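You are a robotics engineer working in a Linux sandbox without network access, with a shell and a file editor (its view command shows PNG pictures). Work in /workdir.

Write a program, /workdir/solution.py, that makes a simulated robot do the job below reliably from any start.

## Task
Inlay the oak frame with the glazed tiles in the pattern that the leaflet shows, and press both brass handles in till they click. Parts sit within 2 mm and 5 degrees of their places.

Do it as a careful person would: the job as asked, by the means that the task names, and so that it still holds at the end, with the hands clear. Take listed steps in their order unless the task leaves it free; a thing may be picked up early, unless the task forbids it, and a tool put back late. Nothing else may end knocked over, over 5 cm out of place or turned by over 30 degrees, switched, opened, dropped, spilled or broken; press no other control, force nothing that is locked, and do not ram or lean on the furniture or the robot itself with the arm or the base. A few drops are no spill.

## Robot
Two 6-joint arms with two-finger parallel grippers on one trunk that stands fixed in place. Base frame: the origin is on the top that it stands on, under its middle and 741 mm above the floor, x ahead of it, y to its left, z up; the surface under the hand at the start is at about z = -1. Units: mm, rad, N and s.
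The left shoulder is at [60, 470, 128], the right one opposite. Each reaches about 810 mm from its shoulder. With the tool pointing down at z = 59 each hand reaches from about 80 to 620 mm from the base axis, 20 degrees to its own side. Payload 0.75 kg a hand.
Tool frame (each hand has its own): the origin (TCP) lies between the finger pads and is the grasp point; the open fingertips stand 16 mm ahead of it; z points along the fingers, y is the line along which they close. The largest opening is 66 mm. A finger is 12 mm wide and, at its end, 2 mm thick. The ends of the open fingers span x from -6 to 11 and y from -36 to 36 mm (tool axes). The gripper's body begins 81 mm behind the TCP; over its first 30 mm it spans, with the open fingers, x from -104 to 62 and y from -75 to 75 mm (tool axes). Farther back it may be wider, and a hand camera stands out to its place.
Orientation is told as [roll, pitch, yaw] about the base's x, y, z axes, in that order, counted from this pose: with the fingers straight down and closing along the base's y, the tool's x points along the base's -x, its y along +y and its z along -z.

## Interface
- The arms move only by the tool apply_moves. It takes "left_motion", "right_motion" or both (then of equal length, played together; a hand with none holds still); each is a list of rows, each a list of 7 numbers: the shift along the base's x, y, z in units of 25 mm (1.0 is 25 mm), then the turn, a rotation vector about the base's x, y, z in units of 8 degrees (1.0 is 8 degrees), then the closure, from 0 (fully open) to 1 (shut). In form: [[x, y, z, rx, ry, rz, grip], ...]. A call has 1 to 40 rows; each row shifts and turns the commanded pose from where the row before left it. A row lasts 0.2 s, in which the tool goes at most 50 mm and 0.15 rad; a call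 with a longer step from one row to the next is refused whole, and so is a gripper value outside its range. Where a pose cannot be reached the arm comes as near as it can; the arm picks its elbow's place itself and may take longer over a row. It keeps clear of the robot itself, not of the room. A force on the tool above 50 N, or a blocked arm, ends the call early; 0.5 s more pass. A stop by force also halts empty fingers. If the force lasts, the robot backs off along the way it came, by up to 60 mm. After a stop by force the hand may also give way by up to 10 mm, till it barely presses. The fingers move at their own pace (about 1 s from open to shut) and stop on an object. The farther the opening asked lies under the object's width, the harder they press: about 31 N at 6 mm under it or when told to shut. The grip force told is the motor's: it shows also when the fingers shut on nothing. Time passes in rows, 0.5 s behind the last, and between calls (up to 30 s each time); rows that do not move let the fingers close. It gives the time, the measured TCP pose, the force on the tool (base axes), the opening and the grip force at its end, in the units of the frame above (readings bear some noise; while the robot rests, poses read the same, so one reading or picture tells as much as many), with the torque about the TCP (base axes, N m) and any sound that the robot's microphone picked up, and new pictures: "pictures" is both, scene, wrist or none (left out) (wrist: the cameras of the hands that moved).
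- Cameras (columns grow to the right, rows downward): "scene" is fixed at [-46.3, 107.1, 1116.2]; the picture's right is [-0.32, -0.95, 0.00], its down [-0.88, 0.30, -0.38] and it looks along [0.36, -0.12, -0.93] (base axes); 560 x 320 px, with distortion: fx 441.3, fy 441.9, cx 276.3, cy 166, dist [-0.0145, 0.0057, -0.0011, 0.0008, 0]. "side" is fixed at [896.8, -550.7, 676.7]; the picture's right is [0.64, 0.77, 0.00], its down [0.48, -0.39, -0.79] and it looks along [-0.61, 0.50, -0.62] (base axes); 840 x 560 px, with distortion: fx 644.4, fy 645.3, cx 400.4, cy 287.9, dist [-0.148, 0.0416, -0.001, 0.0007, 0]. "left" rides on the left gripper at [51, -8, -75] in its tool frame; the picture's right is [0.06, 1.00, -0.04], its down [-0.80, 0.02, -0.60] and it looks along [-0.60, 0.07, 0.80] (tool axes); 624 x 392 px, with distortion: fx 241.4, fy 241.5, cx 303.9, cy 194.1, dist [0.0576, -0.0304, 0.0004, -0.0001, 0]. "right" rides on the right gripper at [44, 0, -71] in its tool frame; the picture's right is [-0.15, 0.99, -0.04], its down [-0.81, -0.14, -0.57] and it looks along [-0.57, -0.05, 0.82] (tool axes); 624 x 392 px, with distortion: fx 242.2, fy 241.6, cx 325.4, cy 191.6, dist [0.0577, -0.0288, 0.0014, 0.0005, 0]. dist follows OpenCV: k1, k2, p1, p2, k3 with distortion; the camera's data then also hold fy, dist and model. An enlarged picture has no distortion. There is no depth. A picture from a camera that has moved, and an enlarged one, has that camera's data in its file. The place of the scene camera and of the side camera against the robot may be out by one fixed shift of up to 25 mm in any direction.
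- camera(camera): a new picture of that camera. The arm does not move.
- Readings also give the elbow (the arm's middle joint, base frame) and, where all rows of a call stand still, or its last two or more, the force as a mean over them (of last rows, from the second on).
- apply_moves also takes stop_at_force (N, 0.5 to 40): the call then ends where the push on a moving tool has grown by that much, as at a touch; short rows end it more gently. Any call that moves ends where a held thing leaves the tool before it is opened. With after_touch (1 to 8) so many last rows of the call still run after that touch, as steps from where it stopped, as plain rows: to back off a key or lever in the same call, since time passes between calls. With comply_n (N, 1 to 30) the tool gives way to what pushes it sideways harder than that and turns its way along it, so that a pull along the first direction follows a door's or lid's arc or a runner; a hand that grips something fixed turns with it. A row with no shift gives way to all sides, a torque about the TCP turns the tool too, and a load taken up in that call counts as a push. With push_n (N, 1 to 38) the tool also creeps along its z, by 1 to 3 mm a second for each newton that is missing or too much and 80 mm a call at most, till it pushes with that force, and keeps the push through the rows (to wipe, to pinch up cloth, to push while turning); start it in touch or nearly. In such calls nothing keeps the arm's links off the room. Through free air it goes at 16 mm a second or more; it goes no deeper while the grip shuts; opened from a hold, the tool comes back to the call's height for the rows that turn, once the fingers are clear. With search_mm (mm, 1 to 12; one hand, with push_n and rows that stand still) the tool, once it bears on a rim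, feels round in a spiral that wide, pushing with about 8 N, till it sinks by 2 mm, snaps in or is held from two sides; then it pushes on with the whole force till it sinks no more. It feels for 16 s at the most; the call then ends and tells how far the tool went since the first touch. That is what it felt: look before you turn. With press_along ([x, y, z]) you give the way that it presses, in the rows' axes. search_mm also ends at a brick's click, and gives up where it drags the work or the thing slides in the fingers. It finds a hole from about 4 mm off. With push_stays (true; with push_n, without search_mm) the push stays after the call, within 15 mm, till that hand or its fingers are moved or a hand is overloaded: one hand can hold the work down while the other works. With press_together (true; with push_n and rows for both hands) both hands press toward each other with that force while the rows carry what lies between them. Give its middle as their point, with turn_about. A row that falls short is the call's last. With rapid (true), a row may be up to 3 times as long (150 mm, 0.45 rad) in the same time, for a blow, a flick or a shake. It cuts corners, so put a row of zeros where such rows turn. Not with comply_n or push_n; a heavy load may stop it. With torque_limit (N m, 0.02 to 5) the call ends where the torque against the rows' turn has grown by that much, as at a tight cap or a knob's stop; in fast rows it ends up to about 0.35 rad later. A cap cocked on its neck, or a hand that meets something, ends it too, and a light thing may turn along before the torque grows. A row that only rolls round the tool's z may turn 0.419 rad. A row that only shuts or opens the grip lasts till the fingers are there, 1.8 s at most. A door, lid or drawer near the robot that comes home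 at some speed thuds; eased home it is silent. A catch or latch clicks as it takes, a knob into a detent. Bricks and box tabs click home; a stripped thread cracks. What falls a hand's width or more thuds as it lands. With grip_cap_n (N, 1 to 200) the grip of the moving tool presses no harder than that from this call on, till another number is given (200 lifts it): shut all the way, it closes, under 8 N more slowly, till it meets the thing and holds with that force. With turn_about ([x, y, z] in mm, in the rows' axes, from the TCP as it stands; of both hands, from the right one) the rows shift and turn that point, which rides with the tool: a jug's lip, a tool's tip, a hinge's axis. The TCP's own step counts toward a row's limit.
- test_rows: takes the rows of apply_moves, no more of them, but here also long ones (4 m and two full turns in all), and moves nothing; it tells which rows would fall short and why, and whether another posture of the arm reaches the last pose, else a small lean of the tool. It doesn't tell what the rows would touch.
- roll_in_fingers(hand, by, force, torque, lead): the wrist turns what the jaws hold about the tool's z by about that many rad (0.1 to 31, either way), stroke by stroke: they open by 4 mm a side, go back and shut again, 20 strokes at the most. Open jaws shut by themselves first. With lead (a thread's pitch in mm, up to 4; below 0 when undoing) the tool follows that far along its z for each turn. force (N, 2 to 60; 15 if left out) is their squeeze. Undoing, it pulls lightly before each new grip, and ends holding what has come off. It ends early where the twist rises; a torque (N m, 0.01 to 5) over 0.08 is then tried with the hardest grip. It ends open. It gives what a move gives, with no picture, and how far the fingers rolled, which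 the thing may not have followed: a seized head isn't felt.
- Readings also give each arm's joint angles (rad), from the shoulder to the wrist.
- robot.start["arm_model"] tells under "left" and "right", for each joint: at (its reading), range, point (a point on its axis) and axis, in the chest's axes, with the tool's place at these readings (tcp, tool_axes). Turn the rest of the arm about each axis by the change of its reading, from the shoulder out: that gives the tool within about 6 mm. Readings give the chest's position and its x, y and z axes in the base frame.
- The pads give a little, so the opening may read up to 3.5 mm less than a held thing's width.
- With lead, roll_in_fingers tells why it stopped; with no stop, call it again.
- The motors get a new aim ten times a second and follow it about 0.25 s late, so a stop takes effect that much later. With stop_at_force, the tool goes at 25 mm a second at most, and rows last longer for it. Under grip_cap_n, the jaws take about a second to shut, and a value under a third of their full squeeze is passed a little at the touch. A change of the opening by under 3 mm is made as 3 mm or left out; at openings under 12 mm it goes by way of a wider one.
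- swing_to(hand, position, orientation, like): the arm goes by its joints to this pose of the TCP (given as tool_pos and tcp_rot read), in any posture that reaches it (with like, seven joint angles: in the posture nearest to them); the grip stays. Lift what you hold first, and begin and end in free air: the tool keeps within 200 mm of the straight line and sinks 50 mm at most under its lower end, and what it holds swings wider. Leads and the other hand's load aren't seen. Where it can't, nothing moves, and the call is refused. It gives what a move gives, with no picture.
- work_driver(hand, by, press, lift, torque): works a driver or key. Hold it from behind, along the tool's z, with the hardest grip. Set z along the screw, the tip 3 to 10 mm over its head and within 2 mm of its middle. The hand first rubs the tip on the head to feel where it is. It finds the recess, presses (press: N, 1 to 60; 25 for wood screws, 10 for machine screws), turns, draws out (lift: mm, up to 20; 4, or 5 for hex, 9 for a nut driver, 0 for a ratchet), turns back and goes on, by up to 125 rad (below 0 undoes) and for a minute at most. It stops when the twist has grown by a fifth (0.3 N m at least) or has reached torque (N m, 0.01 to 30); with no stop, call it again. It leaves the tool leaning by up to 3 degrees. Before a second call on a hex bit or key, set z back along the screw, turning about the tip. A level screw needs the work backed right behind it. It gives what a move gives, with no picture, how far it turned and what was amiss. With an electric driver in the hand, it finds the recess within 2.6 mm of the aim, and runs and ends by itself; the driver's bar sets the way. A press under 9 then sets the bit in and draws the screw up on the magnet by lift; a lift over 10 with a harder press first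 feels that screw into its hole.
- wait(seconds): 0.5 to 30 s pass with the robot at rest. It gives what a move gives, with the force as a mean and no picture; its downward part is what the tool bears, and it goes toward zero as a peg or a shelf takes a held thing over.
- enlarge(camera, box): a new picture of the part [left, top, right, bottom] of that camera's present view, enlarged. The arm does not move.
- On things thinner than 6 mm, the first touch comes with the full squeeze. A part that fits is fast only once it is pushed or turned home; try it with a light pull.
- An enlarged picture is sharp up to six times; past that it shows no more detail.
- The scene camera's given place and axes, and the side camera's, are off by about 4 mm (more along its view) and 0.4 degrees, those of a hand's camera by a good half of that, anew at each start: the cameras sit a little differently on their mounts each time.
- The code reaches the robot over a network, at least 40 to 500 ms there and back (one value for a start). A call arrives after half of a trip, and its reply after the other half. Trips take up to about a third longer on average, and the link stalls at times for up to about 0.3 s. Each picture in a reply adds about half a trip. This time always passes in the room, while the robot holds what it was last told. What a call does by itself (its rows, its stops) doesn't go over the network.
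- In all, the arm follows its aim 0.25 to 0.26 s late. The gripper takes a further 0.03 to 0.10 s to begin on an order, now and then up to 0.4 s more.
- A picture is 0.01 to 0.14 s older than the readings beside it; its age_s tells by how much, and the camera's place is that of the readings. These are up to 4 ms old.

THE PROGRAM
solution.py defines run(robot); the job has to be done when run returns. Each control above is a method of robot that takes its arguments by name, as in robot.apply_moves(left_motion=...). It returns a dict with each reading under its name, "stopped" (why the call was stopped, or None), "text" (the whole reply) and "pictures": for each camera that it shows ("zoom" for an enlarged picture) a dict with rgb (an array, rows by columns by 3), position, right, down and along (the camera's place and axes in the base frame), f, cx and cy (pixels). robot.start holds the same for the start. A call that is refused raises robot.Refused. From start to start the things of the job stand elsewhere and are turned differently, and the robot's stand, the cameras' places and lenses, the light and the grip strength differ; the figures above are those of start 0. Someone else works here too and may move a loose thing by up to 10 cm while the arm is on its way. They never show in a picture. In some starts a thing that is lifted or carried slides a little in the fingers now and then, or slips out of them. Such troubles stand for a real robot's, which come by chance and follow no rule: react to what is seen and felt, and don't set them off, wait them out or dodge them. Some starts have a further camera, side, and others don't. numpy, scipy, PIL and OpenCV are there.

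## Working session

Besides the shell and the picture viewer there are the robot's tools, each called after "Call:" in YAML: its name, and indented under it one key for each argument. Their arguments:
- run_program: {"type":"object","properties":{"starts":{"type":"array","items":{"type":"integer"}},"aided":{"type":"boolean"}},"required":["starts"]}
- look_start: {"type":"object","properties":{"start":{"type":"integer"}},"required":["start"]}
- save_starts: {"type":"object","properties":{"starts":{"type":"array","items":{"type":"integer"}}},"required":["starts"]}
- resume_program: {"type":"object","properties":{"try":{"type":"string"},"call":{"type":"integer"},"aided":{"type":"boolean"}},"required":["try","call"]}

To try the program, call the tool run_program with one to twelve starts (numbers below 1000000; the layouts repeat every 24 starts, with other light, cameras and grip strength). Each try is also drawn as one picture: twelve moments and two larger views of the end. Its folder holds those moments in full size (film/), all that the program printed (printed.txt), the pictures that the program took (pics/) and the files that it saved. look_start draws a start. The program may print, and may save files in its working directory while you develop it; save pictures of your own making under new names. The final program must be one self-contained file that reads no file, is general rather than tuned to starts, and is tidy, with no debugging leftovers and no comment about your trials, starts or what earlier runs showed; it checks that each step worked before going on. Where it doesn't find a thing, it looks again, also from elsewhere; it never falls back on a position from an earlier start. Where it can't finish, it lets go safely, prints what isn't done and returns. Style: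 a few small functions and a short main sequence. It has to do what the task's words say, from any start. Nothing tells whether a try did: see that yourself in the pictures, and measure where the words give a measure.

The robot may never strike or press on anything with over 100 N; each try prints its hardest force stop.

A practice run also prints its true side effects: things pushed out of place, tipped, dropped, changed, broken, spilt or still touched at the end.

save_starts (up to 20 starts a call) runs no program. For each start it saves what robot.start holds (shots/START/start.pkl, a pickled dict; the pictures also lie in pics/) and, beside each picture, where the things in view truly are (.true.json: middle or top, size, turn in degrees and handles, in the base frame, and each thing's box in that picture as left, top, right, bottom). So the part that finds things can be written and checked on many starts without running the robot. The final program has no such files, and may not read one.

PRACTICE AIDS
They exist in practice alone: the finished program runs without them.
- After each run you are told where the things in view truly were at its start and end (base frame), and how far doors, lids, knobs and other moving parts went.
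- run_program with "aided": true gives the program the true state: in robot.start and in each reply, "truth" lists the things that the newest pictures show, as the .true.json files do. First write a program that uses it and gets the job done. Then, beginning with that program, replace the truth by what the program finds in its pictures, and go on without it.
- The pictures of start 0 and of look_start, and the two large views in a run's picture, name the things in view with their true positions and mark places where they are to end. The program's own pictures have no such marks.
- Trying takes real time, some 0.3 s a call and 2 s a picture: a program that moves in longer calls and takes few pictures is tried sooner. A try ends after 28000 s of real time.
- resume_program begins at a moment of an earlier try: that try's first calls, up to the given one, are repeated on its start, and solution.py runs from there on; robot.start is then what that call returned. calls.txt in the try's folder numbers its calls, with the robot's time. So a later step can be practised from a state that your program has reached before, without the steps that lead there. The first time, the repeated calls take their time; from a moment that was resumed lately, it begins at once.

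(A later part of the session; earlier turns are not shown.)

```bash
cd /workdir && cat src/30_arm* src/40_calib*
```

```text
# ---------------------------------------------------------------- the arms

JOINTS = [0, 1, 3, 4, 5, 6]             # the readings that belong to real joints
KINK = 0.196                            # the elbow's reading with the arm stretched
OPEN = 66.0
BODY = [grid((-35, 0, 35), (-75, -38, 0, 38, 75), (-81, -125)),        # rails
        grid((-104, -75, -45), (-25, 0, 25), (-81, -110, -145)),       # bracket
        grid((40, 62), (-22, 22), (-62, -100)),                        # camera
        grid((-40, 40), (-40, 40), (-160, -200, -240))]                # wrist


def fingers(opening):
    """Points on each of the two fingers in the tool frame, for one opening or several."""
    x, y, back = np.vstack([grid((-1, 0, 1), (0, 1), (0, 4, 10, 20, 35, 60)), grid((-0.5, 0.5), (0, 1), [0])]).T
    finger = np.c_[x * (6.3 + 0.21 * back), y * (2 + 0.4 * back), -back] + np.multiply.outer(opening, [Y / 2])
    return [TIP + finger * (1, side, 1) for side in (-1, 1)]


class Arm:
    """An arm with its camera. Its poses are true ones, corrected by `zero` and `mount`."""

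    def __init__(self, robot, name):
        self.robot, self.name, self.side = robot, name, 1 if name == "left" else -1
        model = robot.start["arm_model"][name]
        links = np.diff([model["point"][index] for index in (1, 3, 5)] + [model["tcp"]], axis=0)
        self.shoulder, self.lengths = model["point"][1] + np.round(robot.start["chest position"]), norm(links, axis=1)
        self.signs = np.where([1, 0, 0, 1, 0, 1], np.sign(model["axis"][0][2]), 1)
        self.range = np.array(model["range"])[JOINTS]
        self.range[2, 0] = KINK + 0.05
        self.zero = np.zeros(6)         # true joint angles less their readings
        self.camera, self.snapped = Camera(robot, name), False
        self.read(robot.wait(seconds=0.5))
        self.mount = inv(self.pose) @ camera_pose(self.camera.whole)
        self.opening = self.width
        self.aim = None                 # joint angles of the commanded pose, where known

    def read(self, reply):
        """Take the joint angles from the tool's pose, which is told more finely than they are."""
        turn = Rotation.from_euler("xyz", reply[self.name + "_tcp_rot"]).as_rotvec()
        self.joints = self.solve(pose(reply[self.name + "_tool_pos"], turn) @ DOWN)[0][0] + self.zero
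        self.width = reply[self.name + "_width"]
        self.force = np.array(reply[self.name + "_wrist_force"])
        self.snapped |= any(sound in str(reply.get("heard")) for sound in ("snap", "click"))

    def chain(self, joints):
        """The tool's pose at these true joint angles."""
        (waist, shoulder, elbow, twist, bend, roll), (upper, fore, hand) = joints * self.signs, self.lengths
        return (pose(self.shoulder, waist * Z) @ turned((shoulder + KINK) * Y) @ pose(upper * Z, (elbow - KINK) * Y)
                @ pose(fore * Z, twist * Z) @ turned(bend * Y) @ pose(hand * Z, roll * Z))

    def pose_at(self, joints):
        return self.chain(joints + self.zero)

    @property
    def pose(self):
        return self.pose_at(self.joints)

    def solve(self, goals):
        """For each goal the joint readings that put the tool there, and how far they keep from their limits."""
        goals, (upper, fore, hand) = np.reshape(goals, (-1, 4, 4)), self.lengths
        wrist = goals[:, :3, 3] - hand * goals[:, :3, 2] - self.shoulder
        elbow = np.arccos((((wrist ** 2).sum(1) - upper ** 2 - fore ** 2) / (2 * upper * fore)).clip(-1, 0.992))
        shoulder = np.arccos(unit(wrist)[:, 2]) - np.arctan2(fore * np.sin(elbow), upper + fore * np.cos(elbow))
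        turn = (Rotation.from_euler("ZY", np.c_[heading(wrist.T), shoulder + elbow]).inv().as_matrix() @ goals[:, :3, :3]).T
        joints = np.c_[heading(wrist.T), shoulder - KINK, elbow + KINK, heading(turn[2]), np.arccos(turn[2, 2].clip(-1, 1)),
                       np.arctan2(turn[1, 2], -turn[0, 2])] * self.signs - self.zero
        return joints, np.c_[joints - self.range[:, 0], self.range[:, 1] - joints, joints[:, 4] - 0.2].min(1)

    def reaches(self, goals):
        return self.solve(goals)[1] > 0.15

    def anchor(self):
        """Make the commanded pose known by commanding the pose that the arm has."""
        self.aim = self.joints - self.sag(self.joints)
        tool = self.chain(self.aim)
        angles = Rotation.from_matrix((tool @ DOWN)[:3, :3]).as_euler("xyz")
        self.read(self.robot.swing_to(hand=self.name, position=tool[:3, 3].tolist(), orientation=angles.tolist(),
                                      like=np.insert(self.aim, 2, 0).tolist()))

    def sag(self, joints, way=0):
        """How far weight and friction keep the joints from their aim as they move this way."""
        (_, upper, fore, twist, bend, _), sin, cos = joints + (0, KINK, joints[1], 0, 0, 0), np.sin, np.cos
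        load = 5.7 * sin(upper) + 3.3 * sin(fore)       # N m at the shoulder
        weight = [0, 3 * load, 1 + 7 * sin(fore), -10 * sin(fore) * sin(twist) * sin(bend),
                  6.5 * (cos(fore) * sin(bend) + sin(fore) * cos(twist) * cos(bend)), 0]
        return (weight - way * np.array([2.4, 5 + 1.5 * abs(load), 7.5, 3.3, 4, 3.2])) / 1000

    def rows(self, aims, start):
        tools = [self.chain(joints) for joints in [start, *aims]]
        closure = float(np.clip(1 - self.opening / OPEN, 0, 1))
        return [(between(a, b) / np.repeat([25, 8 * DEG], 3)).tolist() + [closure] for a, b in zip(tools, tools[1:])]

    def send(self, aims):
        """Command these joint aims one after the other."""
        for first in range(0, len(aims), 40):
            batch = aims[first:first + 40]
            reply = self.robot.apply_moves(**{self.name + "_motion": self.rows(batch, self.aim)})
            self.read(reply)
            self.aim = batch[-1]
            if reply["stopped"] or "out of reach" in reply["text"]:
                print([l[:200] for l in reply["text"].split("\n") if "out of reach" in l]) #DEV
                raise Trouble(f"the {self.name} arm was stopped: {reply['stopped'] or 'out of reach'}")

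    def follow(self, path):
        """Take the joints along the path, each aimed so far ahead that it does move."""
        steps = np.diff([self.joints, *path], axis=0)
        ways = np.sign(steps) * (abs(steps) > 3e-4)
        taut = [self.joints - self.sag(self.joints, 0.6 * ways[0])] * (len(path) > 1)
        self.send(self.paced(taut + [joints - self.sag(joints, way) for joints, way in zip(path, ways)]))
        if abs(self.joints - path[-1]).max() > 0.12:
            raise Trouble(f"the {self.name} arm fell short")

    def paced(self, aims):
        """The aims with long steps divided into rows, and without the steps too small for the arm to notice."""
        result = [self.aim]
        for aim in aims:
            change = between(self.chain(result[-1]), self.chain(aim))
            steps = int(max(norm(change[:3]) / 46, norm(change[3:]) / 0.146) + 0.992)
            result += list(np.linspace(result[-1], aim, steps + 1)[1:])
        return result[1:]

    def path(self, goals):
        """For each goal the joint readings that bring the tool as near as can be."""
        return list(np.clip(self.solve(goals)[0], *(self.range + (0.04, -0.04)).T))

    def straight(self, start, goal, stride=25.0):
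        """Joint path along a straight line, `stride` mm a row."""
        change = between(start, goal)
        steps = int(max(norm(change[:3]) / stride, norm(change[3:]) / 0.12)) + 1
        return self.path([moved(start, change * (step + 1) / steps) for step in range(steps)])

    def move(self, goal, stride=10.0):
        self.follow(self.straight(self.pose, goal, stride))

    def route(self, goal, height):
        """Joint path up to `height` at least, across with the wrist on a straight line, and down to the goal."""
        start, end = ends = [raised(tool, max(0, height - tool[2, 3])) for tool in (self.pose, goal)]
        first, last = self.path(ends)
        tools = [self.pose_at(joints) for joints in np.linspace(first, last, 7)]
        swing = 6 * max(norm(between(a, b)[3:]) for a, b in zip(tools, tools[1:]))
        tools = []
        for share in np.linspace(0, 1, int(max(norm((end - start)[:3, 3]) / 40, swing / 0.135)) + 2)[1:]:
            tool, blend = self.pose_at(first + share * (last - first)), start + share * (end - start)
            wrist = (blend[:3, 3] - self.lengths[2] * blend[:3, 2] - self.shoulder)[:2]
            wrist += unit(wrist) * max(0, 230 - norm(wrist)) * np.sin(share * np.pi)
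            tool[:3, 3] = *(self.shoulder[:2] + wrist + self.lengths[2] * tool[:2, 2]), blend[2, 3]
            tools.append(tool)
        return (self.straight(self.pose, start) * int(height > self.pose[2, 3]) + self.path(tools)
                + self.straight(end, goal) * int(height > goal[2, 3]))

    def travel(self, goal, height):
        self.follow(self.route(goal, height))

    def settle(self, goal, within, tries, points=TIP + grid((-20, 20), (-20, 20), [0])):
        """Bring these points of the tool to rest where they are at the goal, by the wrist alone if that will do."""
        def miss(tool):
            gaps = carry(tool, points) - carry(goal, points)
            return max(norm(gaps[:, :2], axis=1).max() / within, abs(gaps[:, 2]).max() / (within + 0.6))

        extra = np.zeros(6)
        for _ in range(tries):
            if miss(self.pose) < 1:
                break
            error, before = between(np.eye(4), inv(self.pose) @ goal), self.joints
            swing = np.cross(Z, error[:3]) / self.lengths[2] + error[5] * Z
            swung = self.pose @ pose(-self.lengths[2] * Z, swing) @ pose(self.lengths[2] * Z)
            change = self.path([swung if miss(swung) < 0.85 and before[4] > 0.5 else goal])[0] - before
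            change *= abs(change) > 0.001
            self.send(self.paced([before + change + extra - self.sag(before, 0.9 * np.sign(change))]))
            extra = np.clip(extra + 0.2 * (before + change - self.joints), -0.008, 0.008)

    def yielding(self, force):
        """How far the joints have to be aimed beyond where they are for the tool to push with this force."""
        levers = [(self.pose_at(self.joints + turn) - self.pose)[:3, 3] for turn in np.eye(6) / 1000]
        return np.array([3, 3, 3, 8, 8, 0]) / 1000 * (levers @ force)

    def grip(self, opening):
        """Open or shut the fingers to this opening and wait till they are there."""
        self.opening = opening
        self.send([self.aim] * 2)

    def look(self, points=None, margin=0.0):
        return self.masked(self.camera.look(self.pose @ self.mount, points, margin))

    def masked(self, view, pieces=()):
        knuckles = [grid((-10, 24), side * (self.width / 2 + np.array([9, 48])), (-42, -72)) for side in (-1, 1)]
        leeway = grid(*[(-0.7, 0.7)] * 3)[:, None]
        view.clear &= ~view.cover([carry(self.pose, np.vstack(piece + leeway))
                                   for piece in [*fingers(self.width), *knuckles, *pieces]], 2)
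        return view

    def park(self):
        spot = pose((190, self.side * 680, 200), self.side * Z) @ DOWN
        if norm(between(self.pose, spot)[:3]) > 30:
            self.travel(spot, 150)
# ---------------------------------------------------------------- calibration on the frame

def find_frame(scene):
    """The frame's pose as the scene camera sees it from its given place."""
    middle = np.array([330.0, 0, 20])
    view = scene.look(camera_pose(scene.whole), middle + grid((-190, 190), (-290, 290), [0]))
    guesses = [pose(middle + rise * Z, yaw * DEG * Z) for yaw in range(60, 121, 2) for rise in (-20, 20)]
    place, found = best_fit([view], FRAME, search(view, FRAME, guesses, 150, 2), reach=10, spread=(50, DEG))
    if found < 0.5:
        raise Trouble("the frame was not found")
    view = scene.look(view.camera, carry(place, FRAME.corners), 10)
    return fit([view], FRAME, place, 4, (30, 30, 30, 0.2 * DEG, 0.2 * DEG, DEG),
               pose(place[:3, 3], heading(place[:, 0]) * Z))[0]


def sight_frame(view, frame):
    """The frame's pose in the camera's own axes, where the camera may be some degrees out."""
    maps = view.edge_maps(2)
    turns = Rotation.from_rotvec(grid(np.arange(-9, 9.1, 0.6), np.arange(-9, 9.1, 0.6), np.arange(-9, 9.1, 1.5)) * DEG)
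    guesses = []
    for shift in 14 * np.vstack([0 * Z, np.eye(3), -np.eye(3)]):
        points, _, normals, _ = view.outline(FRAME, pose(shift) @ frame)
        thin = slice(None, None, 1 + len(points) // 150)
        ways = np.round(heading(normals[thin].T) * WAYS / np.pi).astype(int) % WAYS
        local = carry(inv(view.camera), points[thin]) @ turns.inv().as_matrix()
        pixels = (view.centre + view.f * local[..., :2] / local[..., 2:]) / 2
        pixels = np.clip(pixels, 0, view.size // 2 - 1).astype(int)
        best = turns[maps[ways, pixels[..., 1], pixels[..., 0]].sum(1).argmax()]
        guesses.append(view.camera @ turned(best.as_rotvec()) @ inv(view.camera) @ pose(shift) @ frame)
    place, found = best_fit([view], FRAME, guesses, reach=7, spread=(50, 20 * DEG))
    return inv(view.camera) @ place if found > 0.5 else None


def adjust(arms, mounts, sightings, frame):
    """Fit joint zeros, camera mounts and the frame's pose to the sightings; gives that pose."""
    spread = np.r_[np.tile(np.r_[np.array([1, 1, 1, 3, 3, 3]) * DEG, [2.5] * 3, [0.3 * DEG] * 3], 2), 20, 20, 20, DEG]

    def errors(values):
        for arm, mount, own in zip(arms, mounts, (values * spread)[:24].reshape(2, 12)):
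            arm.zero, arm.mount = own[:6], moved(mount, own[6:])
        place = moved(frame, np.insert((values * spread)[24:], 3, (0, 0)))
        misses = [between(arm.pose_at(joints) @ arm.mount @ seen, place) / np.repeat([0.4, 0.15 * DEG], 3)
                  for arm, joints, seen in sightings]
        return np.concatenate([values, *misses])

    values = least_squares(errors, np.zeros(len(spread)), loss="soft_l1", f_scale=2, max_nfev=25).x
    print('   rms',errors(values)[28:].reshape(-1,6).std(0).round(2),(values*spread)[24:].round(2)) #DEV
    errors(values)
    return moved(frame, np.insert((values * spread)[24:], 3, (0, 0)))


def calibrate(arms, frame):
    """Let both hands view the frame in several postures, to learn where they truly are."""
    mounts, sightings = [arm.mount for arm in arms], []
    rough = frame = pose(frame[:3, 3], heading(frame[:, 0]) * Z)
    for arm in arms:
        # distance, offset to the arm's side, then yaw, pitch and roll in degrees
        for distance, aside, yaw, pitch, roll in [
                (170, 50, 70, -10, 0), (130, 40, 0, 0, 0), (110, 50, -40, 10, 20), (120, 40, 20, 0, 35),
                (110, 30, 90, -30, 0), (70, 60, 100, 5, 0), (110, 60, 130, 0, -25), (70, 70, 180, 0, 0)]:
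            target = frame[:3, 3] + arm.side * aside * Y
            tool = pose(target, -arm.side * yaw * DEG * Z) @ turned(np.array([-arm.side * roll, pitch, 0]) * DEG)
            tool = tool @ DOWN @ pose(-distance * Z)
            if arm.reaches(tool):
                arm.travel(tool, 0)
                seen = sight_frame(arm.look(), frame)
                print(arm.name,distance,yaw,seen is not None,between(arm.pose,tool).round(2)) #DEV
                if seen is not None:
                    sightings.append((arm, arm.joints, seen))
                    frame = adjust(arms, mounts, sightings, rough)
        arm.park()
        if sum(sighting[0] is arm for sighting in sightings) < 4:
            raise Trouble(f"the {arm.name} hand does not see the frame")
    return frame
```

```bash
cd /workdir && cat src/50_bench* src/60_plan*
```

```text
# ---------------------------------------------------------------- what lies where

class Thing:
    """A body at a place; for a part also what is known of its colour."""

    def __init__(self, shape, place):
        self.shape, self.place = shape, place
        self.tint, self.seen_close, self.score = np.zeros(2), False, 1.0
        self.glazed = np.zeros(3)       # the way that a tile on its edge has been seen to face

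    @property
    def middle(self):
        return carry(self.place, self.shape.middle)

    @property
    def corners(self):
        return carry(self.place, self.shape.corners)

    @property
    def core(self):
        return carry(self.place, self.shape.core)

    @property
    def rim(self):
        return carry(self.place, self.shape.edges(1000 * self.place[2, :3])[:, :3])

    @property
    def on_edge(self):
        return self.shape is not HANDLE and abs(self.place[2, 2]) < 0.5

    @property
    def colour(self):
        red, yellow = self.tint
        if self.shape is HANDLE:
            return "brass"
        if 0.3 < red < 0.57 and -0.04 < yellow - red < 0.33:
            return "clay"
        if self.shape is SMALL or (self.shape is SQUARE and red - yellow / 2 > 0.25):
            return "red"
        if self.shape is SQUARE and red < -0.12:
            return "teal"
        return "yellow" if yellow > 0.55 else "white"

    def distance(self, points):
        return self.shape.distance(carry(inv(self.place), points))

    def misfit(self, goal):
        """How far its corners are from where they would be at the goal: sideways and in height."""
        gaps = self.corners - carry(self.nearest(goal), self.shape.corners)
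        return norm(gaps[:, :2], axis=1).max(), abs(gaps[:, 2]).max()

    def nearest(self, goal):
        """Of the poses that come to the same as the goal, the one that is least turned from its own."""
        return max((goal @ twin for twin in self.shape.twins), key=lambda place: place[:3, 0] @ self.place[:3, 0])

    def likeness(self, view):
        """What its colour in the view adds to its score: a tile stands out, and brass is yellower than what is round it."""
        if self.shape is not HANDLE:
            return 2 * min(0, np.quantile(view.salience(self.core), 0.3) - SALIENT)
        yellow = [view.tones_at(self.core + shift) @ (-0.5, 1.5, -1) for shift in [0 * Z, *ring(0 * Z, 9)[:, :3]]]
        return 0.4 * np.mean(yellow[0] > np.quantile(yellow, 0.6, axis=0) + 0.1)

    def foot_shown(self, view):
        """How much more clay the view shows just below the tile's glazed side than just above it."""
        start, end, _ = max(self.shape.sides, key=lambda side: side[2] @ (inv(self.place) @ view.camera)[:3, 3])
        heights = OVER[2, 3] / 2 + np.arange(-12, 12.1, 0.5)
        points = carry(self.place, line(start, end, 1, 5)[:, :3] + heights[:, None, None] * Z)
        red, green, blue = np.float32(view.sample(view.rgb, view.pixels(points))).T
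        clay = np.minimum(red - green, 1.5 * (green - blue)).mean(1)
        stripe = clay[5:-5] - (clay[:-10] + clay[10:]) / 2
        return stripe[:14].max() - stripe[-14:].max()

    def note_face(self, view):
        """A tile's outline is the same either way up; turn it so that its clay is where the views show that."""
        if self.on_edge:
            self.glazed = self.glazed + self.foot_shown(view) * self.place[:3, 2]
            print('  foot', self.foot_shown(view).round(), self.glazed.round()) #DEV
        if self.place[:3, 2] @ (self.glazed if self.on_edge else -Z if self.colour == "clay" else Z) < 0:
            self.place = self.place @ OVER

    def note_colour(self, view):
        """Glare only ever pales a glaze, so the strongest tint seen is kept."""
        self.tint = max(self.tint, view.tint(self.core), key=norm)


ROBOT = Thing(TRUNK, np.eye(4))


class Slot:
    """A part's place in the frame."""

    def __init__(self, colour, shape, place):
        self.colour, self.shape, self.place, self.filled = colour, shape, place, False

    def __str__(self):
        return f"{self.colour} {self.shape.name} at {self.place[:2, 3].round()}"


def clearance(things, points, most=30.0):
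    """How far each point is from the nearest of the things, up to `most`."""
    flat = np.reshape(points, (-1, 3))
    result, low, high = np.full(len(flat), most), flat.min(0) - most, flat.max(0) + most
    for thing in things:
        corners = thing.corners
        if (corners.max(0) > low).all() and (corners.min(0) < high).all():
            near = flat[:, 2] < corners[:, 2].max() + most
            result[near] = np.minimum(result[near], thing.distance(flat[near]))
    return result.reshape(np.shape(points)[:-1])


def resting(shape, attitude, spot):
    """The shape in this attitude with its middle over the spot and its lowest point at its level."""
    offset = np.append(carry(attitude, shape.middle)[:2], (shape.corners @ attitude[2, :3]).min())
    return pose(spot - offset) @ attitude


def recognise(view, shapes, spot, radius):
    """Unknown things of these shapes within `radius` of the spot, the best seen first."""
    things, unknown = [], view.unknown()
    for group, rare in enumerate((0, 1, 1)):
        for shape in shapes:
            guesses = [resting(shape, yawed(yaw) @ attitude, spot) for attitude in shape.attitudes[group]
                       for yaw in range(0, 360 // (len(shape.twins) if attitude[2, 2] == 1 else 1), 6 + 3 * rare)]
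            for guess, tilt in product(search(view, shape, guesses, radius), (DEG / 4, 20 * DEG)[rare:]):
                place, found = fit([view], shape, guess, 4, (10, 10, 4, tilt, tilt, 10 * DEG))
                print('      ', shape.name, group, round(found, 2)) if VERBOSE>1 else 0 #DEV
                thing = Thing(shape, place)
                thing.note_colour(view)
                shown, new = (view.sample(mask, view.pixels(thing.rim)).mean() for mask in (view.clear, unknown))
                doubt = 0.03 * (rare + (tilt > DEG)) + ((place - guess)[2, 3] / 30) ** 2 + (1 - shown) ** 2
                thing.score = found + thing.likeness(view) - doubt
                if thing.score > 0.55 and new > 0.2 and clearance(view.known, thing.core).min() > -0.5:
                    things.append(thing)
        if any(thing.score > thing.shape.sure for thing in things):
            break
    for whole, piece in product(things, things):            # a piece of a tile can look like a smaller one
        if whole.score > 0.62 and (whole.shape, piece.shape) in [(SQUARE, LARGE), (SQUARE, SMALL), (LARGE, SMALL)]:
            if view.sample(view.cover([whole.corners]), view.pixels(piece.core)).mean() > 0.8:
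                piece.score = min(piece.score, whole.score - 0.05)
    return sorted(things, key=lambda thing: -thing.score)


class Bench:
    """The frame, the loose parts and all that the hands have to keep clear of."""

    def __init__(self, frame, view):
        guesses = [raised(frame, -BOARD) @ yawed(yaw) for yaw in np.arange(-8, 8.1, 0.5)]
        mat, found = best_fit([view], MAT, search(view, MAT, guesses, 120, 2.5), reach=8,
                              spread=(20, 20, 0.01, 1e-4, 1e-4, DEG))
        guesses = [mat @ pose((0, -175, MAT.bottom)) @ yawed(yaw) @ turned(60 * DEG * X) for yaw in range(170, 191)]
        leaflet, shown = best_fit([view], LEAFLET, search(view, LEAFLET, guesses, 100, 2.5), reach=10,
                                  spread=(20, 20, 0.1, DEG, DEG, 3 * DEG))
        if min(found, shown) < 0.18:
            raise Trouble("the mat or the leaflet was not found")
        self.frame, self.mat, self.easel = Thing(FRAME, frame), Thing(MAT, mat), Thing(EASEL, leaflet)
        self.strips = [Thing(STRIP, fit([view], STRIP, mat @ pose((x, -110, 0)), 6, (5, 5, 0.01, 1e-4, 1e-4, DEG))[0])
                       for x in (-75, 75)]
        self.furniture = [self.easel, ROBOT]
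        self.slots = [Slot(colour, shape, place) for colour, shape, places in STEPS for place in places]
        self.loose, self.doubtful = [], []
        self.failed = []                        # things that could not be taken as they were seen
        self.first = self.latest = view.halved()
        self.bare = copy(self.first)            # the scene camera's first view, to be moved along with the frame

    def place(self, slot):
        return self.frame.place @ slot.place

    def is_wood(self, thing):
        """Whether the scene camera sees only the bare frame or a strip where the thing would be."""
        core, view = thing.core, self.latest
        wood = (abs(carry(inv(self.frame.place), core)[:, :2]) < OUTER).all(1) & (view.change(self.bare, core) < 0.18)
        for strip in self.strips:
            tone = np.median(view.tones_at(strip.core), axis=0)
            wood |= (strip.distance(core) < 20) & (norm(view.tones_at(core) - tone, axis=1) < 0.18)
        return wood.mean() > 0.5

    def is_laid(self, thing):
        slot = self.slot_at(thing)
        return slot is not None and slot.filled and thing.colour in (slot.colour, "white")

    def slot_at(self, thing):
        """The slot of its shape that the thing lies in, or nearly so."""
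        return next((slot for slot in self.slots if slot.shape is thing.shape and thing.misfit(self.place(slot))[0] < 9), None)

    def laid(self):
        return [Thing(slot.shape, self.place(slot)) for slot in self.slots if slot.filled]

    def ground(self):
        return [Thing(TABLE, self.mat.place), self.mat, self.frame] + self.strips + self.laid()

    def obstacles(self, but=None):
        return self.ground() + self.furniture + [thing for thing in self.loose if thing is not but]

    def under(self, point):
        """The spot on the table, mat or frame under the point."""
        column = grid(point[:1], point[1:2], self.mat.place[2, 3] + np.arange(30, -13, -0.5))
        return column[np.argmax(clearance(self.ground(), column) < 0.25)]

    def around(self, part):
        """The things that may hide some of the part."""
        return [thing for thing in [self.frame] + self.laid() + self.loose
                if thing is not part and thing.distance(part.middle) < 60]

    def put_right(self, thing, view):
        """Level the thing on even ground, and shift it along the line of sight till it rests on the ground."""
        if self.slot_at(thing):
            return
        ups = [thing.place[:3, :3] @ (rest @ twin)[2, :3] for rest, twin in product(thing.shape.rests, thing.shape.twins)]
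        tilt, rough = np.cross(max(ups, key=Z.dot), Z), np.ptp([self.under(point)[2] for point in thing.core[3::4]])
        if norm(tilt) < (3.5 if rough > 1 or thing.shape is HANDLE else 12) * DEG:
            thing.place = pose(thing.middle, tilt) @ pose(-thing.middle) @ thing.place
        shifts = np.outer(np.linspace(-0.04, 0.04, 201), (view.camera - thing.place)[:3, 3])
        shifts += np.outer(np.linspace(-5, 5, 201), unit(shifts[-1]))
        upright = thing.shape is HANDLE and thing.place[2, 2] > 0.95         # its pins may be in a strip's holes
        ground = [body for body in self.ground() if not (upright and body in self.strips)]
        leeway = ring(0 * Z, 2, 6)[:, None, None, :3]
        free = clearance(ground, thing.corners + shifts[:, None] + leeway).min(2).max(0) > 0.05
        thing.place = pose(min(shifts[1:][free[1:] & ~free[:-1]], key=norm, default=0 * Z)) @ thing.place

    def missing(self):
        """The shapes of which fewer lie about than are still needed."""
        needed = [slot.shape for slot in self.slots if not slot.filled]
        return {shape for shape in needed if sum(thing.shape is shape for thing in self.loose) < needed.count(shape)}

    def leads(self, view):
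        """Spots where the view shows corners that nothing known accounts for, plain and new ones first."""
        level = self.mat.place[2, 3]
        points = view.ground(2 * np.indices(view.size // 2).T.reshape(-1, 2), level + THICK)
        reach = (abs(points[:, :2] - (330, 0)) < (330, 660)).all(1)
        changed = np.minimum(self.latest.change(self.first, points), self.latest.change(self.bare, points)) > 0.25
        reach, *blobs = (cv2.resize(np.uint8(mask).reshape(view.size[::-1] // 2), view.size)
                         for mask in (reach, changed, view.salience(points) > SALIENT))
        changed, salient = (cv2.dilate(cv2.erode(mask, np.ones((5, 5))), np.ones((9, 9))) for mask in blobs)
        fixed = [carry(thing.place, [end + z * Z for end in side[:2] for z in (thing.shape.bottom, thing.shape.top)])
                 for thing in [self.mat] + self.strips for side in thing.shape.sides]
        reach &= ~view.cover([carry(self.easel.place, LEAFLET.corners), *TRUNK.pieces, *fixed], 3)
        slopes = gradients(cv2.GaussianBlur(np.float32(view.rgb), (0, 0), 0.5))
        slopes *= reach * (0.3 + salient) / (slopes[0] + slopes[1] + 200) / (1 + 2 * view.cover([self.frame.corners], 3))
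        slopes[:2] += 5 * changed * slopes[:2].sum(0)       # where the scene has changed, any edge will do
        window = int(35 * view.f / (view.camera[2, 3] - level))
        while True:
            slopes *= view.unknown()
            xx, yy, xy = (cv2.blur(part, (window, window)) for part in slopes)
            pixel = cv2.minMaxLoc(xx + yy - np.hypot(xx - yy, 2 * xy))[3]
            print('   strength', (xx + yy - np.hypot(xx - yy, 2 * xy)).max()) if VERBOSE else 0 #DEV
            slopes *= cv2.circle(np.ones_like(reach), pixel, int(0.65 * window), 0, -1)
            yield self.under(view.ground(pixel, level + THICK / 2)[0])

    def renew(self, view):
        """See where the frame now is, and forget the loose things where the scene has changed."""
        guesses = [self.frame.place @ yawed(yaw) for yaw in range(-30, 31, 2)]
        place, found = best_fit([view], FRAME, [self.frame.place] + search(view, FRAME, guesses, 110, 2),
                                reach=6, spread=(10, 10, 0.01, 1e-4, 1e-4, 2 * DEG))
        print('  renew', round(found, 2), d6(self.frame.place, place)) #DEV
        if found > 0.3 and self.frame.misfit(place)[0] > 0.7:
            self.bare.camera = place @ inv(self.frame.place) @ self.bare.camera
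            self.frame.place = place
        before, self.latest, self.doubtful = self.latest, view.halved(), []
        self.loose = [thing for thing in self.loose if before.change(self.latest, thing.rim).mean() < 0.07]

    def survey(self, view):
        """Follow up the leads in the view till all parts are found."""
        view.known = self.loose + self.laid()
        holders = [carry(strip.place, x * X) for strip, x in product(self.strips, (-25, 25))]
        for count, spot in enumerate(chain(holders, islice(self.leads(view.halved()), 18 + len(self.slots) - len(view.known)))):
            if count > 7 and not self.missing():
                break
            print('   lead', spot.round()) if VERBOSE else 0 #DEV
            things = recognise(view.crop(spot, 110), (SQUARE, LARGE, SMALL, HANDLE), spot, 40)
            things = [thing for thing in things
                      if not (self.is_wood(thing) or self.is_laid(thing) or self.easel.distance(thing.middle) < 0)]
            for thing, failed in product(things, self.failed):
                thing.score -= 0.12 * (thing.shape is failed.shape and norm(thing.middle - failed.middle) < 12)
            things.sort(key=lambda thing: -thing.score)
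            if things and things[0].score > (0.78 if things[0].shape in self.missing() else things[0].shape.sure):
                self.put_right(things[0], view)
                self.loose.append(things[0])
                view.known.append(things[0])
                print('      ', getattr(things[0].shape, 'name', 'strip'), p6(things[0].place), round(things[0].score, 2), things[0].tint) if VERBOSE else 0 #DEV
            else:
                self.doubtful += {thing.shape: thing for thing in reversed(things)}.values()
        self.doubtful = [thing for thing in self.doubtful if clearance(self.loose, thing.core).min() > 3]
# ---------------------------------------------------------------- choosing arm, grasp and way

Plan = namedtuple("Plan", "arm grasp aside width leeway goal slot")    # no slot: the goal is a stop on the way


def room(obstacles, tools, pieces):
    """For each tool pose, how far these pieces of the hand keep from the obstacles."""
    points = np.concatenate(pieces, axis=-2)
    placed = points @ np.swapaxes(tools[..., :3, :3], -1, -2) + tools[..., None, :3, 3]
    return (clearance(obstacles, placed, 24.0) - 0.05 * (TIP[2] - points[..., 2]).clip(0)).min(-1)


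def allowed(arm, tools, opening):
    """For each tool pose, whether the robot will take it to be clear of itself; it goes by the poses commanded."""
    opening = np.broadcast_to(opening, len(tools))
    result = ROBOT.distance(tools[:, :3, 3]) > 100
    if not result.all():
        commanded = np.array([arm.chain(joints - arm.sag(joints)) for joints in arm.solve(tools[~result])[0]])
        result[~result] = room([ROBOT], commanded, fingers(opening[~result])) > 3
    return result


def strain(arms, obstacles, tools, opening):
    """For each arm and tool pose, how awkward it is; infinite where it can't be had."""
    tilt, opening = np.arccos(-tools[:, 2, 2].clip(-1, 1)), np.broadcast_to(opening, len(tools))
    costs = []
    for arm in arms:
        joints, margins = arm.solve(tools)
        fine = (margins > 0.15) & arm.reaches(raised(tools, 55)) & (tilt < 66 * DEG)
        if fine.any():
            fine[fine] = (allowed(arm, tools[fine], opening[fine])
                          & (room(obstacles, tools[fine], BODY + [piece - 45 * Z for piece in BODY[1::2]]) > 2)
                          & (room([ROBOT], tools[fine], fingers(opening[fine])) > 2))
        cost = (tilt / 0.45) ** 2 + 0.4 / margins.clip(0.1) + 0.1 * joints[:, 5] ** 2
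        costs.append(np.where(fine, cost + np.tanh(abs(joints - arm.joints).max(1)), np.inf))
    return np.array(costs)


def pick_costs(arms, obstacles, shape, place, onward=0, leeway=10, gap=0.3):
    """For each arm and grasp the cost of picking the part up there and going on, and for each grasp its best shift.

    The fingers come `leeway` wider than the part and keep `gap` from all else.
    """
    tools, costs = place @ shape.grasps, np.tile(shape.costs, (2, 1)) + onward
    some = np.isfinite(costs).any(0)
    if some.any():
        costs[:, some] += strain(arms, obstacles, tools[some], shape.widths[some] + 10)
        costs[:, some] += np.where([arm.reaches(tools[some] @ pose(-45 * Z)) for arm in arms], 0, np.inf)
    some, best = np.isfinite(costs).any(0), np.zeros(len(tools), int)
    shifts = grid([0], leeway * np.array([0, -0.3, 0.3]), shape.depth * np.array([0, -0.25, -0.5, -0.8]))
    if some.any():
        gaps = np.array([room(obstacles, tools[some] @ pose(shift), fingers(shape.widths[some] + leeway)) for shift in shifts])
        extras = np.where(gaps > gap, 0.7 * (3 - gaps).clip(0), np.inf) + abs(shifts) @ [[0], [0.4], [1.2]]
        costs[:, some] += extras.min(0)
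        best[some] = extras.argmin(0)
    return costs, shifts[best]


def put_costs(arms, obstacles, shape, place):
    """For each arm and grasp the cost of setting the part down there."""
    tools = raised(place, 11) @ shape.grasps
    costs = strain(arms, obstacles, place @ shape.grasps, shape.widths + 10)
    some = np.isfinite(costs).any(0)
    if some.any():
        costs[:, some] += np.where(room(obstacles, tools[some], fingers(shape.widths[some] + 6)) > 0.5, 0, np.inf)
    return costs


def stops(bench, thing):
    """Where a part may be set down on its way, the last stop first."""
    shape, frame = thing.shape, bench.frame.place
    spots = [*grid([120], (0, -70, 70), [0]), *carry(frame, grid((-220, 220), (-40, 40), [0]))]
    for kinds in shape.stops:
        yield [resting(shape, yawed(yaw) @ kind, bench.under(spot))
               for spot, kind, yaw in product(spots, kinds, range(0, 360, 45))]


def easiest(arms, obstacles, spots, opening):
    """The arm and tool pose that bring the fingertips to one of the spots with least strain, near the first if it can be."""
    tools, _, costs = pinches([(spot, 0, norm((spot - spots[0])[:, 3]) / 2) for spot in spots])
    costs = costs + strain(arms, obstacles, tools, opening)
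    if costs.min() == np.inf:
        raise Trouble(f"no hand gets to {spots[0][:3, 3].round()}")
    arm, tool = np.unravel_index(costs.argmin(), costs.shape)
    return arms[arm], tools[tool]


def plan_move(arms, bench, thing, slots, failures):
    """The next move that brings the part to one of the slots, by as few stops as can be, if there is one."""
    shape, obstacles = thing.shape, bench.obstacles(but=thing)
    others = bench.furniture + bench.laid() + [other for other in bench.loose if other is not thing]
    squeeze = shape is HANDLE and failures % 3 < 2          # the fingers can find their own way past a round bar
    for leeway, gap in [(10, 0.3)] + [(5, -2.5)] * squeeze:
        picks, shifts = pick_costs(arms, obstacles, shape, thing.place, 0, leeway, gap)
        if picks.min() < np.inf:
            break
    else:
        return None
    picks += 2 * max(0, failures - 1) * np.random.default_rng(failures).random(picks.shape)
    onward = np.full(picks.shape, np.inf)
    for stage, places in enumerate(chain([map(bench.place, slots)], stops(bench, thing))):
        goals, costs = [], [np.full(picks.shape, np.inf)]
        for index, place in enumerate(places):
            part = Thing(shape, place)
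            if stage == 0 or clearance(others, np.vstack([part.corners, part.core])).min() > 10:
                rest = pick_costs(arms, obstacles, shape, place, onward)[0].min() if stage else 0
                for twin in shape.twins * int(rest < np.inf):
                    goals.append((place @ twin, None if stage else slots[index]))
                    costs.append(put_costs(arms, obstacles, shape, place @ twin) + rest)
        totals = costs + picks
        goal, arm, grasp = np.unravel_index(totals.argmin(), totals.shape)
        if totals.min() < np.inf:
            print('  plan', stage, arms[arm].name, 'cost', totals.min().round(1), 'pick', p6(thing.place @ shape.grasps[grasp] @ DOWN), shifts[grasp], 'put', p6(goals[goal - 1][0] @ shape.grasps[grasp] @ DOWN)) #DEV
            return Plan(arms[arm], shape.grasps[grasp] @ pose(shifts[grasp]), shifts[grasp, 1],
                        shape.widths[grasp], leeway, *goals[goal - 1])
        onward = np.minimum(onward, np.min(costs, axis=0))
    return None


def way_out(bench, thing):
    """The free slide along the ground that gives the part most room."""
    steps = np.arange(0, 101, 4)
    shifts = np.multiply.outer(steps, ring(0 * Z, 1, 72)[:, :3])
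    points = np.vstack([thing.rim * (1, 1, 0) + thing.middle * Z, thing.corners + 3 * Z])
    gaps = clearance(bench.obstacles(but=thing), points + shifts[:, :, None]).min(2)
    free = np.minimum.accumulate(gaps) > min(gaps[0, 0], 3) - 1.5
    others = [other for other in bench.loose + [bench.frame] if other is not thing]
    gain = sum(clearance(things, thing.middle + shifts, most) for things, most in ((bench.furniture, 75.0), (others, 50.0)))
    return shifts.reshape(-1, 3)[((gain - 0.1 * abs(steps[:, None] - 25)) * free).argmax()]
```

```bash
cd /workdir && cat src/70_job*; cat exp/t_foot.py
```

```text
# ---------------------------------------------------------------- the robot at the bench

class Worker:
    """Both arms and the scene camera at the bench."""

    def __init__(self, robot):
        self.arms, self.scene = [Arm(robot, "left"), Arm(robot, "right")], Camera(robot, "scene")
        self.stand_clear()
        seen = find_frame(self.scene)
        frame = calibrate(self.arms, seen)
        self.scene_pose = frame @ inv(seen) @ camera_pose(self.scene.whole)
        view = self.scene.scan(self.scene_pose, 4)
        keep('cal', frame=frame, seen=seen, arms={a.name: (a.zero, a.mount) for a in self.arms}); print('frame', p6(frame)) #DEV
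        self.bench = Bench(frame, view)

    def other(self, arm):
        return self.arms[arm is self.arms[0]]

    def stand_clear(self):
        for arm in self.arms:
            arm.anchor()
            arm.park()
            arm.grip(OPEN)

    def go(self, arm, goal, load=()):
        """Travel to the goal as low as the way is clear; `load` holds points of a carried part."""
        opening = max(arm.width, arm.opening)
        arm.anchor()
        for height, gap in ((62, 8), (80, 8), (100, 6), (130, 3), (170, 0), (220, -5)):
            height += self.bench.mat.place[2, 3]
            path = arm.route(goal, height)
            tools = np.array([arm.pose_at(joints) for ends in zip([arm.joints, *path], path) for joints in np.linspace(*ends, 3)])
            tools = tools[tools[:, 2, 3] > height - 2]
            gaps = room(self.bench.obstacles(), tools, [*fingers(opening), *BODY, *load])
            if gaps.min() > gap and allowed(arm, tools, opening).all():
                return arm.follow(path)
        raise Trouble(f"the {arm.name} hand has no clear way")

    def watch(self, arm, point):
        """Bring the hand's camera to look at the point from the arm's own side."""
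        arm.opening = OPEN
        self.go(arm, pose(point + (0, 215 * arm.side, 155)) @ yawed(-90 * arm.side) @ turned(-45 * DEG * Y) @ DOWN)

    def reach(self, arm, goal, opening):
        """Send the empty hand to the goal, once the other one is out of its way."""
        other, arm.opening = self.other(arm), opening
        if other.side * other.pose[1, 3] < 400 or other.pose[2, 3] < 150:
            self.watch(other, np.array([320, 200 * other.side, 20]))
        self.go(arm, goal)

    def take_stock(self):
        """Find the loose parts anew: with the scene camera, and with the hands' cameras if some are missing."""
        self.stand_clear()
        view = self.scene.scan(self.scene_pose, 4)
        self.bench.renew(view)
        self.bench.survey(view)
        keep('scan', view, frame=self.bench.frame.place, filled=[s.filled for s in self.bench.slots]); print('  missing', [getattr(s, 'name', 'strip') for s in self.bench.missing()]) #DEV
        for (x, y, z, pitch), arm in product([(440, 130, 140, 0), (400, 370, 220, 0.45), (230, 150, 200, 0.2)], self.arms):
            if self.bench.missing():
                self.reach(arm, pose((x, y * arm.side, z), pitch * Y) @ DOWN, OPEN)
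                view = arm.masked(arm.camera.scan(arm.pose @ arm.mount, 2))
                self.bench.survey(view)
                keep('hscan', view); print('  missing', [getattr(s, 'name', 'strip') for s in self.bench.missing()]) #DEV
        keep('stock', loose=[(getattr(t.shape, 'name', 'strip'), t.place, t.tint, t.score) for t in self.bench.loose]) #DEV

    def correction(self, view, blockers):
        """The change of the view's camera pose that makes it agree with the frame."""
        frame, view.blockers = self.bench.frame.place, self.bench.laid() + blockers
        place, found = fit([view], FRAME, frame, 4, (1.0, 0.2 * DEG))
        keep('wide', view, nominal=frame, frame=place, filled=[s.filled for s in self.bench.slots]); self.note = getattr(self, 'note', '').split('|')[-1] + '|F%.2f %s' % (found, d6(frame, place)[:3]) #DEV
        if found < 0.3:
            raise Trouble("the frame is not where it was")
        return frame @ inv(place)

    def frame_views(self, arm, part):
        """Close views of the part from the hand over it and from the other one, put right by the frame."""
        watcher = self.other(arm)
        own = self.correction(arm.look(), [part])
        other = self.correction(arm.masked(watcher.look(self.bench.frame.corners, 15), BODY), [part])
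        views = [hand.look(part.corners, 12) for hand in (arm, watcher)]
        views[1].camera = inv(own) @ other @ views[1].camera
        arm.masked(views[1], BODY)
        for view in views:
            view.camera, view.blockers = own @ view.camera, self.bench.around(part)
            keep('close', view, part=part.place, shape=part.shape.name) #DEV
        return views

    def touch(self, spots, opening):
        """Set the fingertips down on one of the spots; gives the arm."""
        arm, tool = easiest(self.arms, self.bench.obstacles(), spots, opening)
        self.reach(arm, raised(tool, 9), opening)
        arm.settle(raised(tool, 4), 0.9, 10)
        arm.move(raised(tool, -1), 3)
        return arm

    def press(self, handle):
        """Press the handle down with two fingertips on its bar, harder and harder till it clicks."""
        arm = self.touch([pose(carry(handle.place, BAR * Z) + TUBE * Z, (heading(handle.place[:, 0]) + np.pi / 2) * Z)], 36)
        start, rest, give = arm.pose, arm.aim, arm.yielding(-Z)
        for force in range(6, 50, 4):
            if not arm.snapped and arm.force[2] < 42 and norm(between(start, arm.pose)[:3]) < 6:
                arm.send(arm.paced(np.linspace(arm.aim, rest + force * give, 3)))
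                print('   press', force, arm.force, d6(start, arm.pose), arm.width, arm.snapped) #DEV
        arm.send(arm.paced(np.linspace(arm.aim, rest, 4)))
        arm.move(raised(start, 25))

    def slide(self, part, shift):
        """Slide the part along by so much, with the fingertips on top of it."""
        tops = sorted(part.core[::2] + 5 * Z, key=lambda top: norm(top - part.middle))
        arm = self.touch([pose(top) @ yawed(yaw) for top in tops for yaw in range(0, 180, 30)], 0)
        start, give = arm.pose, arm.yielding(-(3 + norm(shift) / 25) * Z)
        print('  slide', shift, p6(start @ DOWN), arm.force) #DEV
        arm.follow([joints + give for joints in arm.straight(start, pose(shift) @ start, 1 + norm(shift) / 25)])
        print('  slid', d6(start, arm.pose), arm.force) #DEV
        arm.move(arm.pose @ pose(-30 * Z))

    def seat(self, part, slot):
        """Help a part at its slot to go right home, and see whether it has."""
        goal, handle = self.bench.place(slot), part.shape is HANDLE
        for attempt in range(4):
            arm = min(self.arms, key=lambda arm: norm(arm.pose[:3, 3] - goal[:3, 3]))
            if abs(self.other(arm).pose[1, 3] - goal[1, 3]) > 240:
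                self.watch(self.other(arm), goal[:3, 3])
            part.place, _ = track(self.frame_views(arm, part), part.shape, part.place, (2, 2, 1, DEG, DEG, 2 * DEG))
            aside, height = part.misfit(goal)
            keep('measure', place=part.place); print('  SEAT', slot, round(aside, 2), round(height, 2), d6(part.nearest(goal), part.place), self.note) #DEV
            if handle:
                slot.filled = height < (3 if any(arm.snapped for arm in self.arms) else 1 if attempt else 0)
            else:
                slot.filled = aside < 1.9 and height < 1.5
            if slot.filled or attempt == 3 or (handle and max(aside, height) > 6):
                break
            if handle:
                self.press(part)
            else:
                self.slide(part, 4 * unit(((goal - part.place)[:3, 3] + 10 * part.place[:3, 2]) * (1, 1, 0)))
            part.place = part.nearest(goal)
        if slot.filled:
            self.bench.loose.remove(part)
            self.forget_sounds()

    def forget_sounds(self):
        for arm in self.arms:
            arm.snapped = False

    def check(self):
        """Look the frame over from both sides; a slot whose part is no longer home counts as empty."""
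        bench, views = self.bench, []
        self.stand_clear()
        for arm in self.arms:
            self.watch(arm, bench.frame.middle)
            views.append(arm.look(bench.frame.corners, 15))
            views[-1].camera = self.correction(views[-1], []) @ views[-1].camera
        for slot, part in zip([slot for slot in bench.slots if slot.filled], bench.laid()):
            slot.filled = False
            for view in views:
                view.blockers = bench.around(part)
            part.place, found = fit(views, part.shape, part.place, 3, (2, 3 * DEG))
            slot.filled = found > 0.4 and max(part.misfit(bench.place(slot))) < 2.3
            if found > 0.4 and not slot.filled:
                bench.doubtful.append(part)
            print('  CHECK', slot, round(found, 2), np.round(part.misfit(bench.place(slot)), 1), d6(bench.place(slot), part.place)) #DEV
import sys; sys.path.insert(0,"/workdir")
from dev import *
ims=[];names=[]
for run in ['022_start102','022_start108','022_start110','022_start116']:
    st,rec,K,view=load(run)
    for k in K:
        if k['tag']=='inspect' and k['found']>.72 and Thing(SH[k['shape']],k['place']).on_edge:
            v=view(k); t=Thing(SH[k['shape']],k['place']); e=t.foot_shown(v)
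            c=v.crop(t.middle,32); ims.append(draw(c,[],150/c.size[0])); names.append('%d %d'%(k['call'],e))
            cv2.circle(ims[-1],tuple(((c.pixels(carry(t.place,t.shape.middle-np.sign(e)*14*Z))+.5)*150/c.size[0]).astype(int).tolist()),3,(0,255,0),-1)
mont(ims[:30],10,150,names=names)
```

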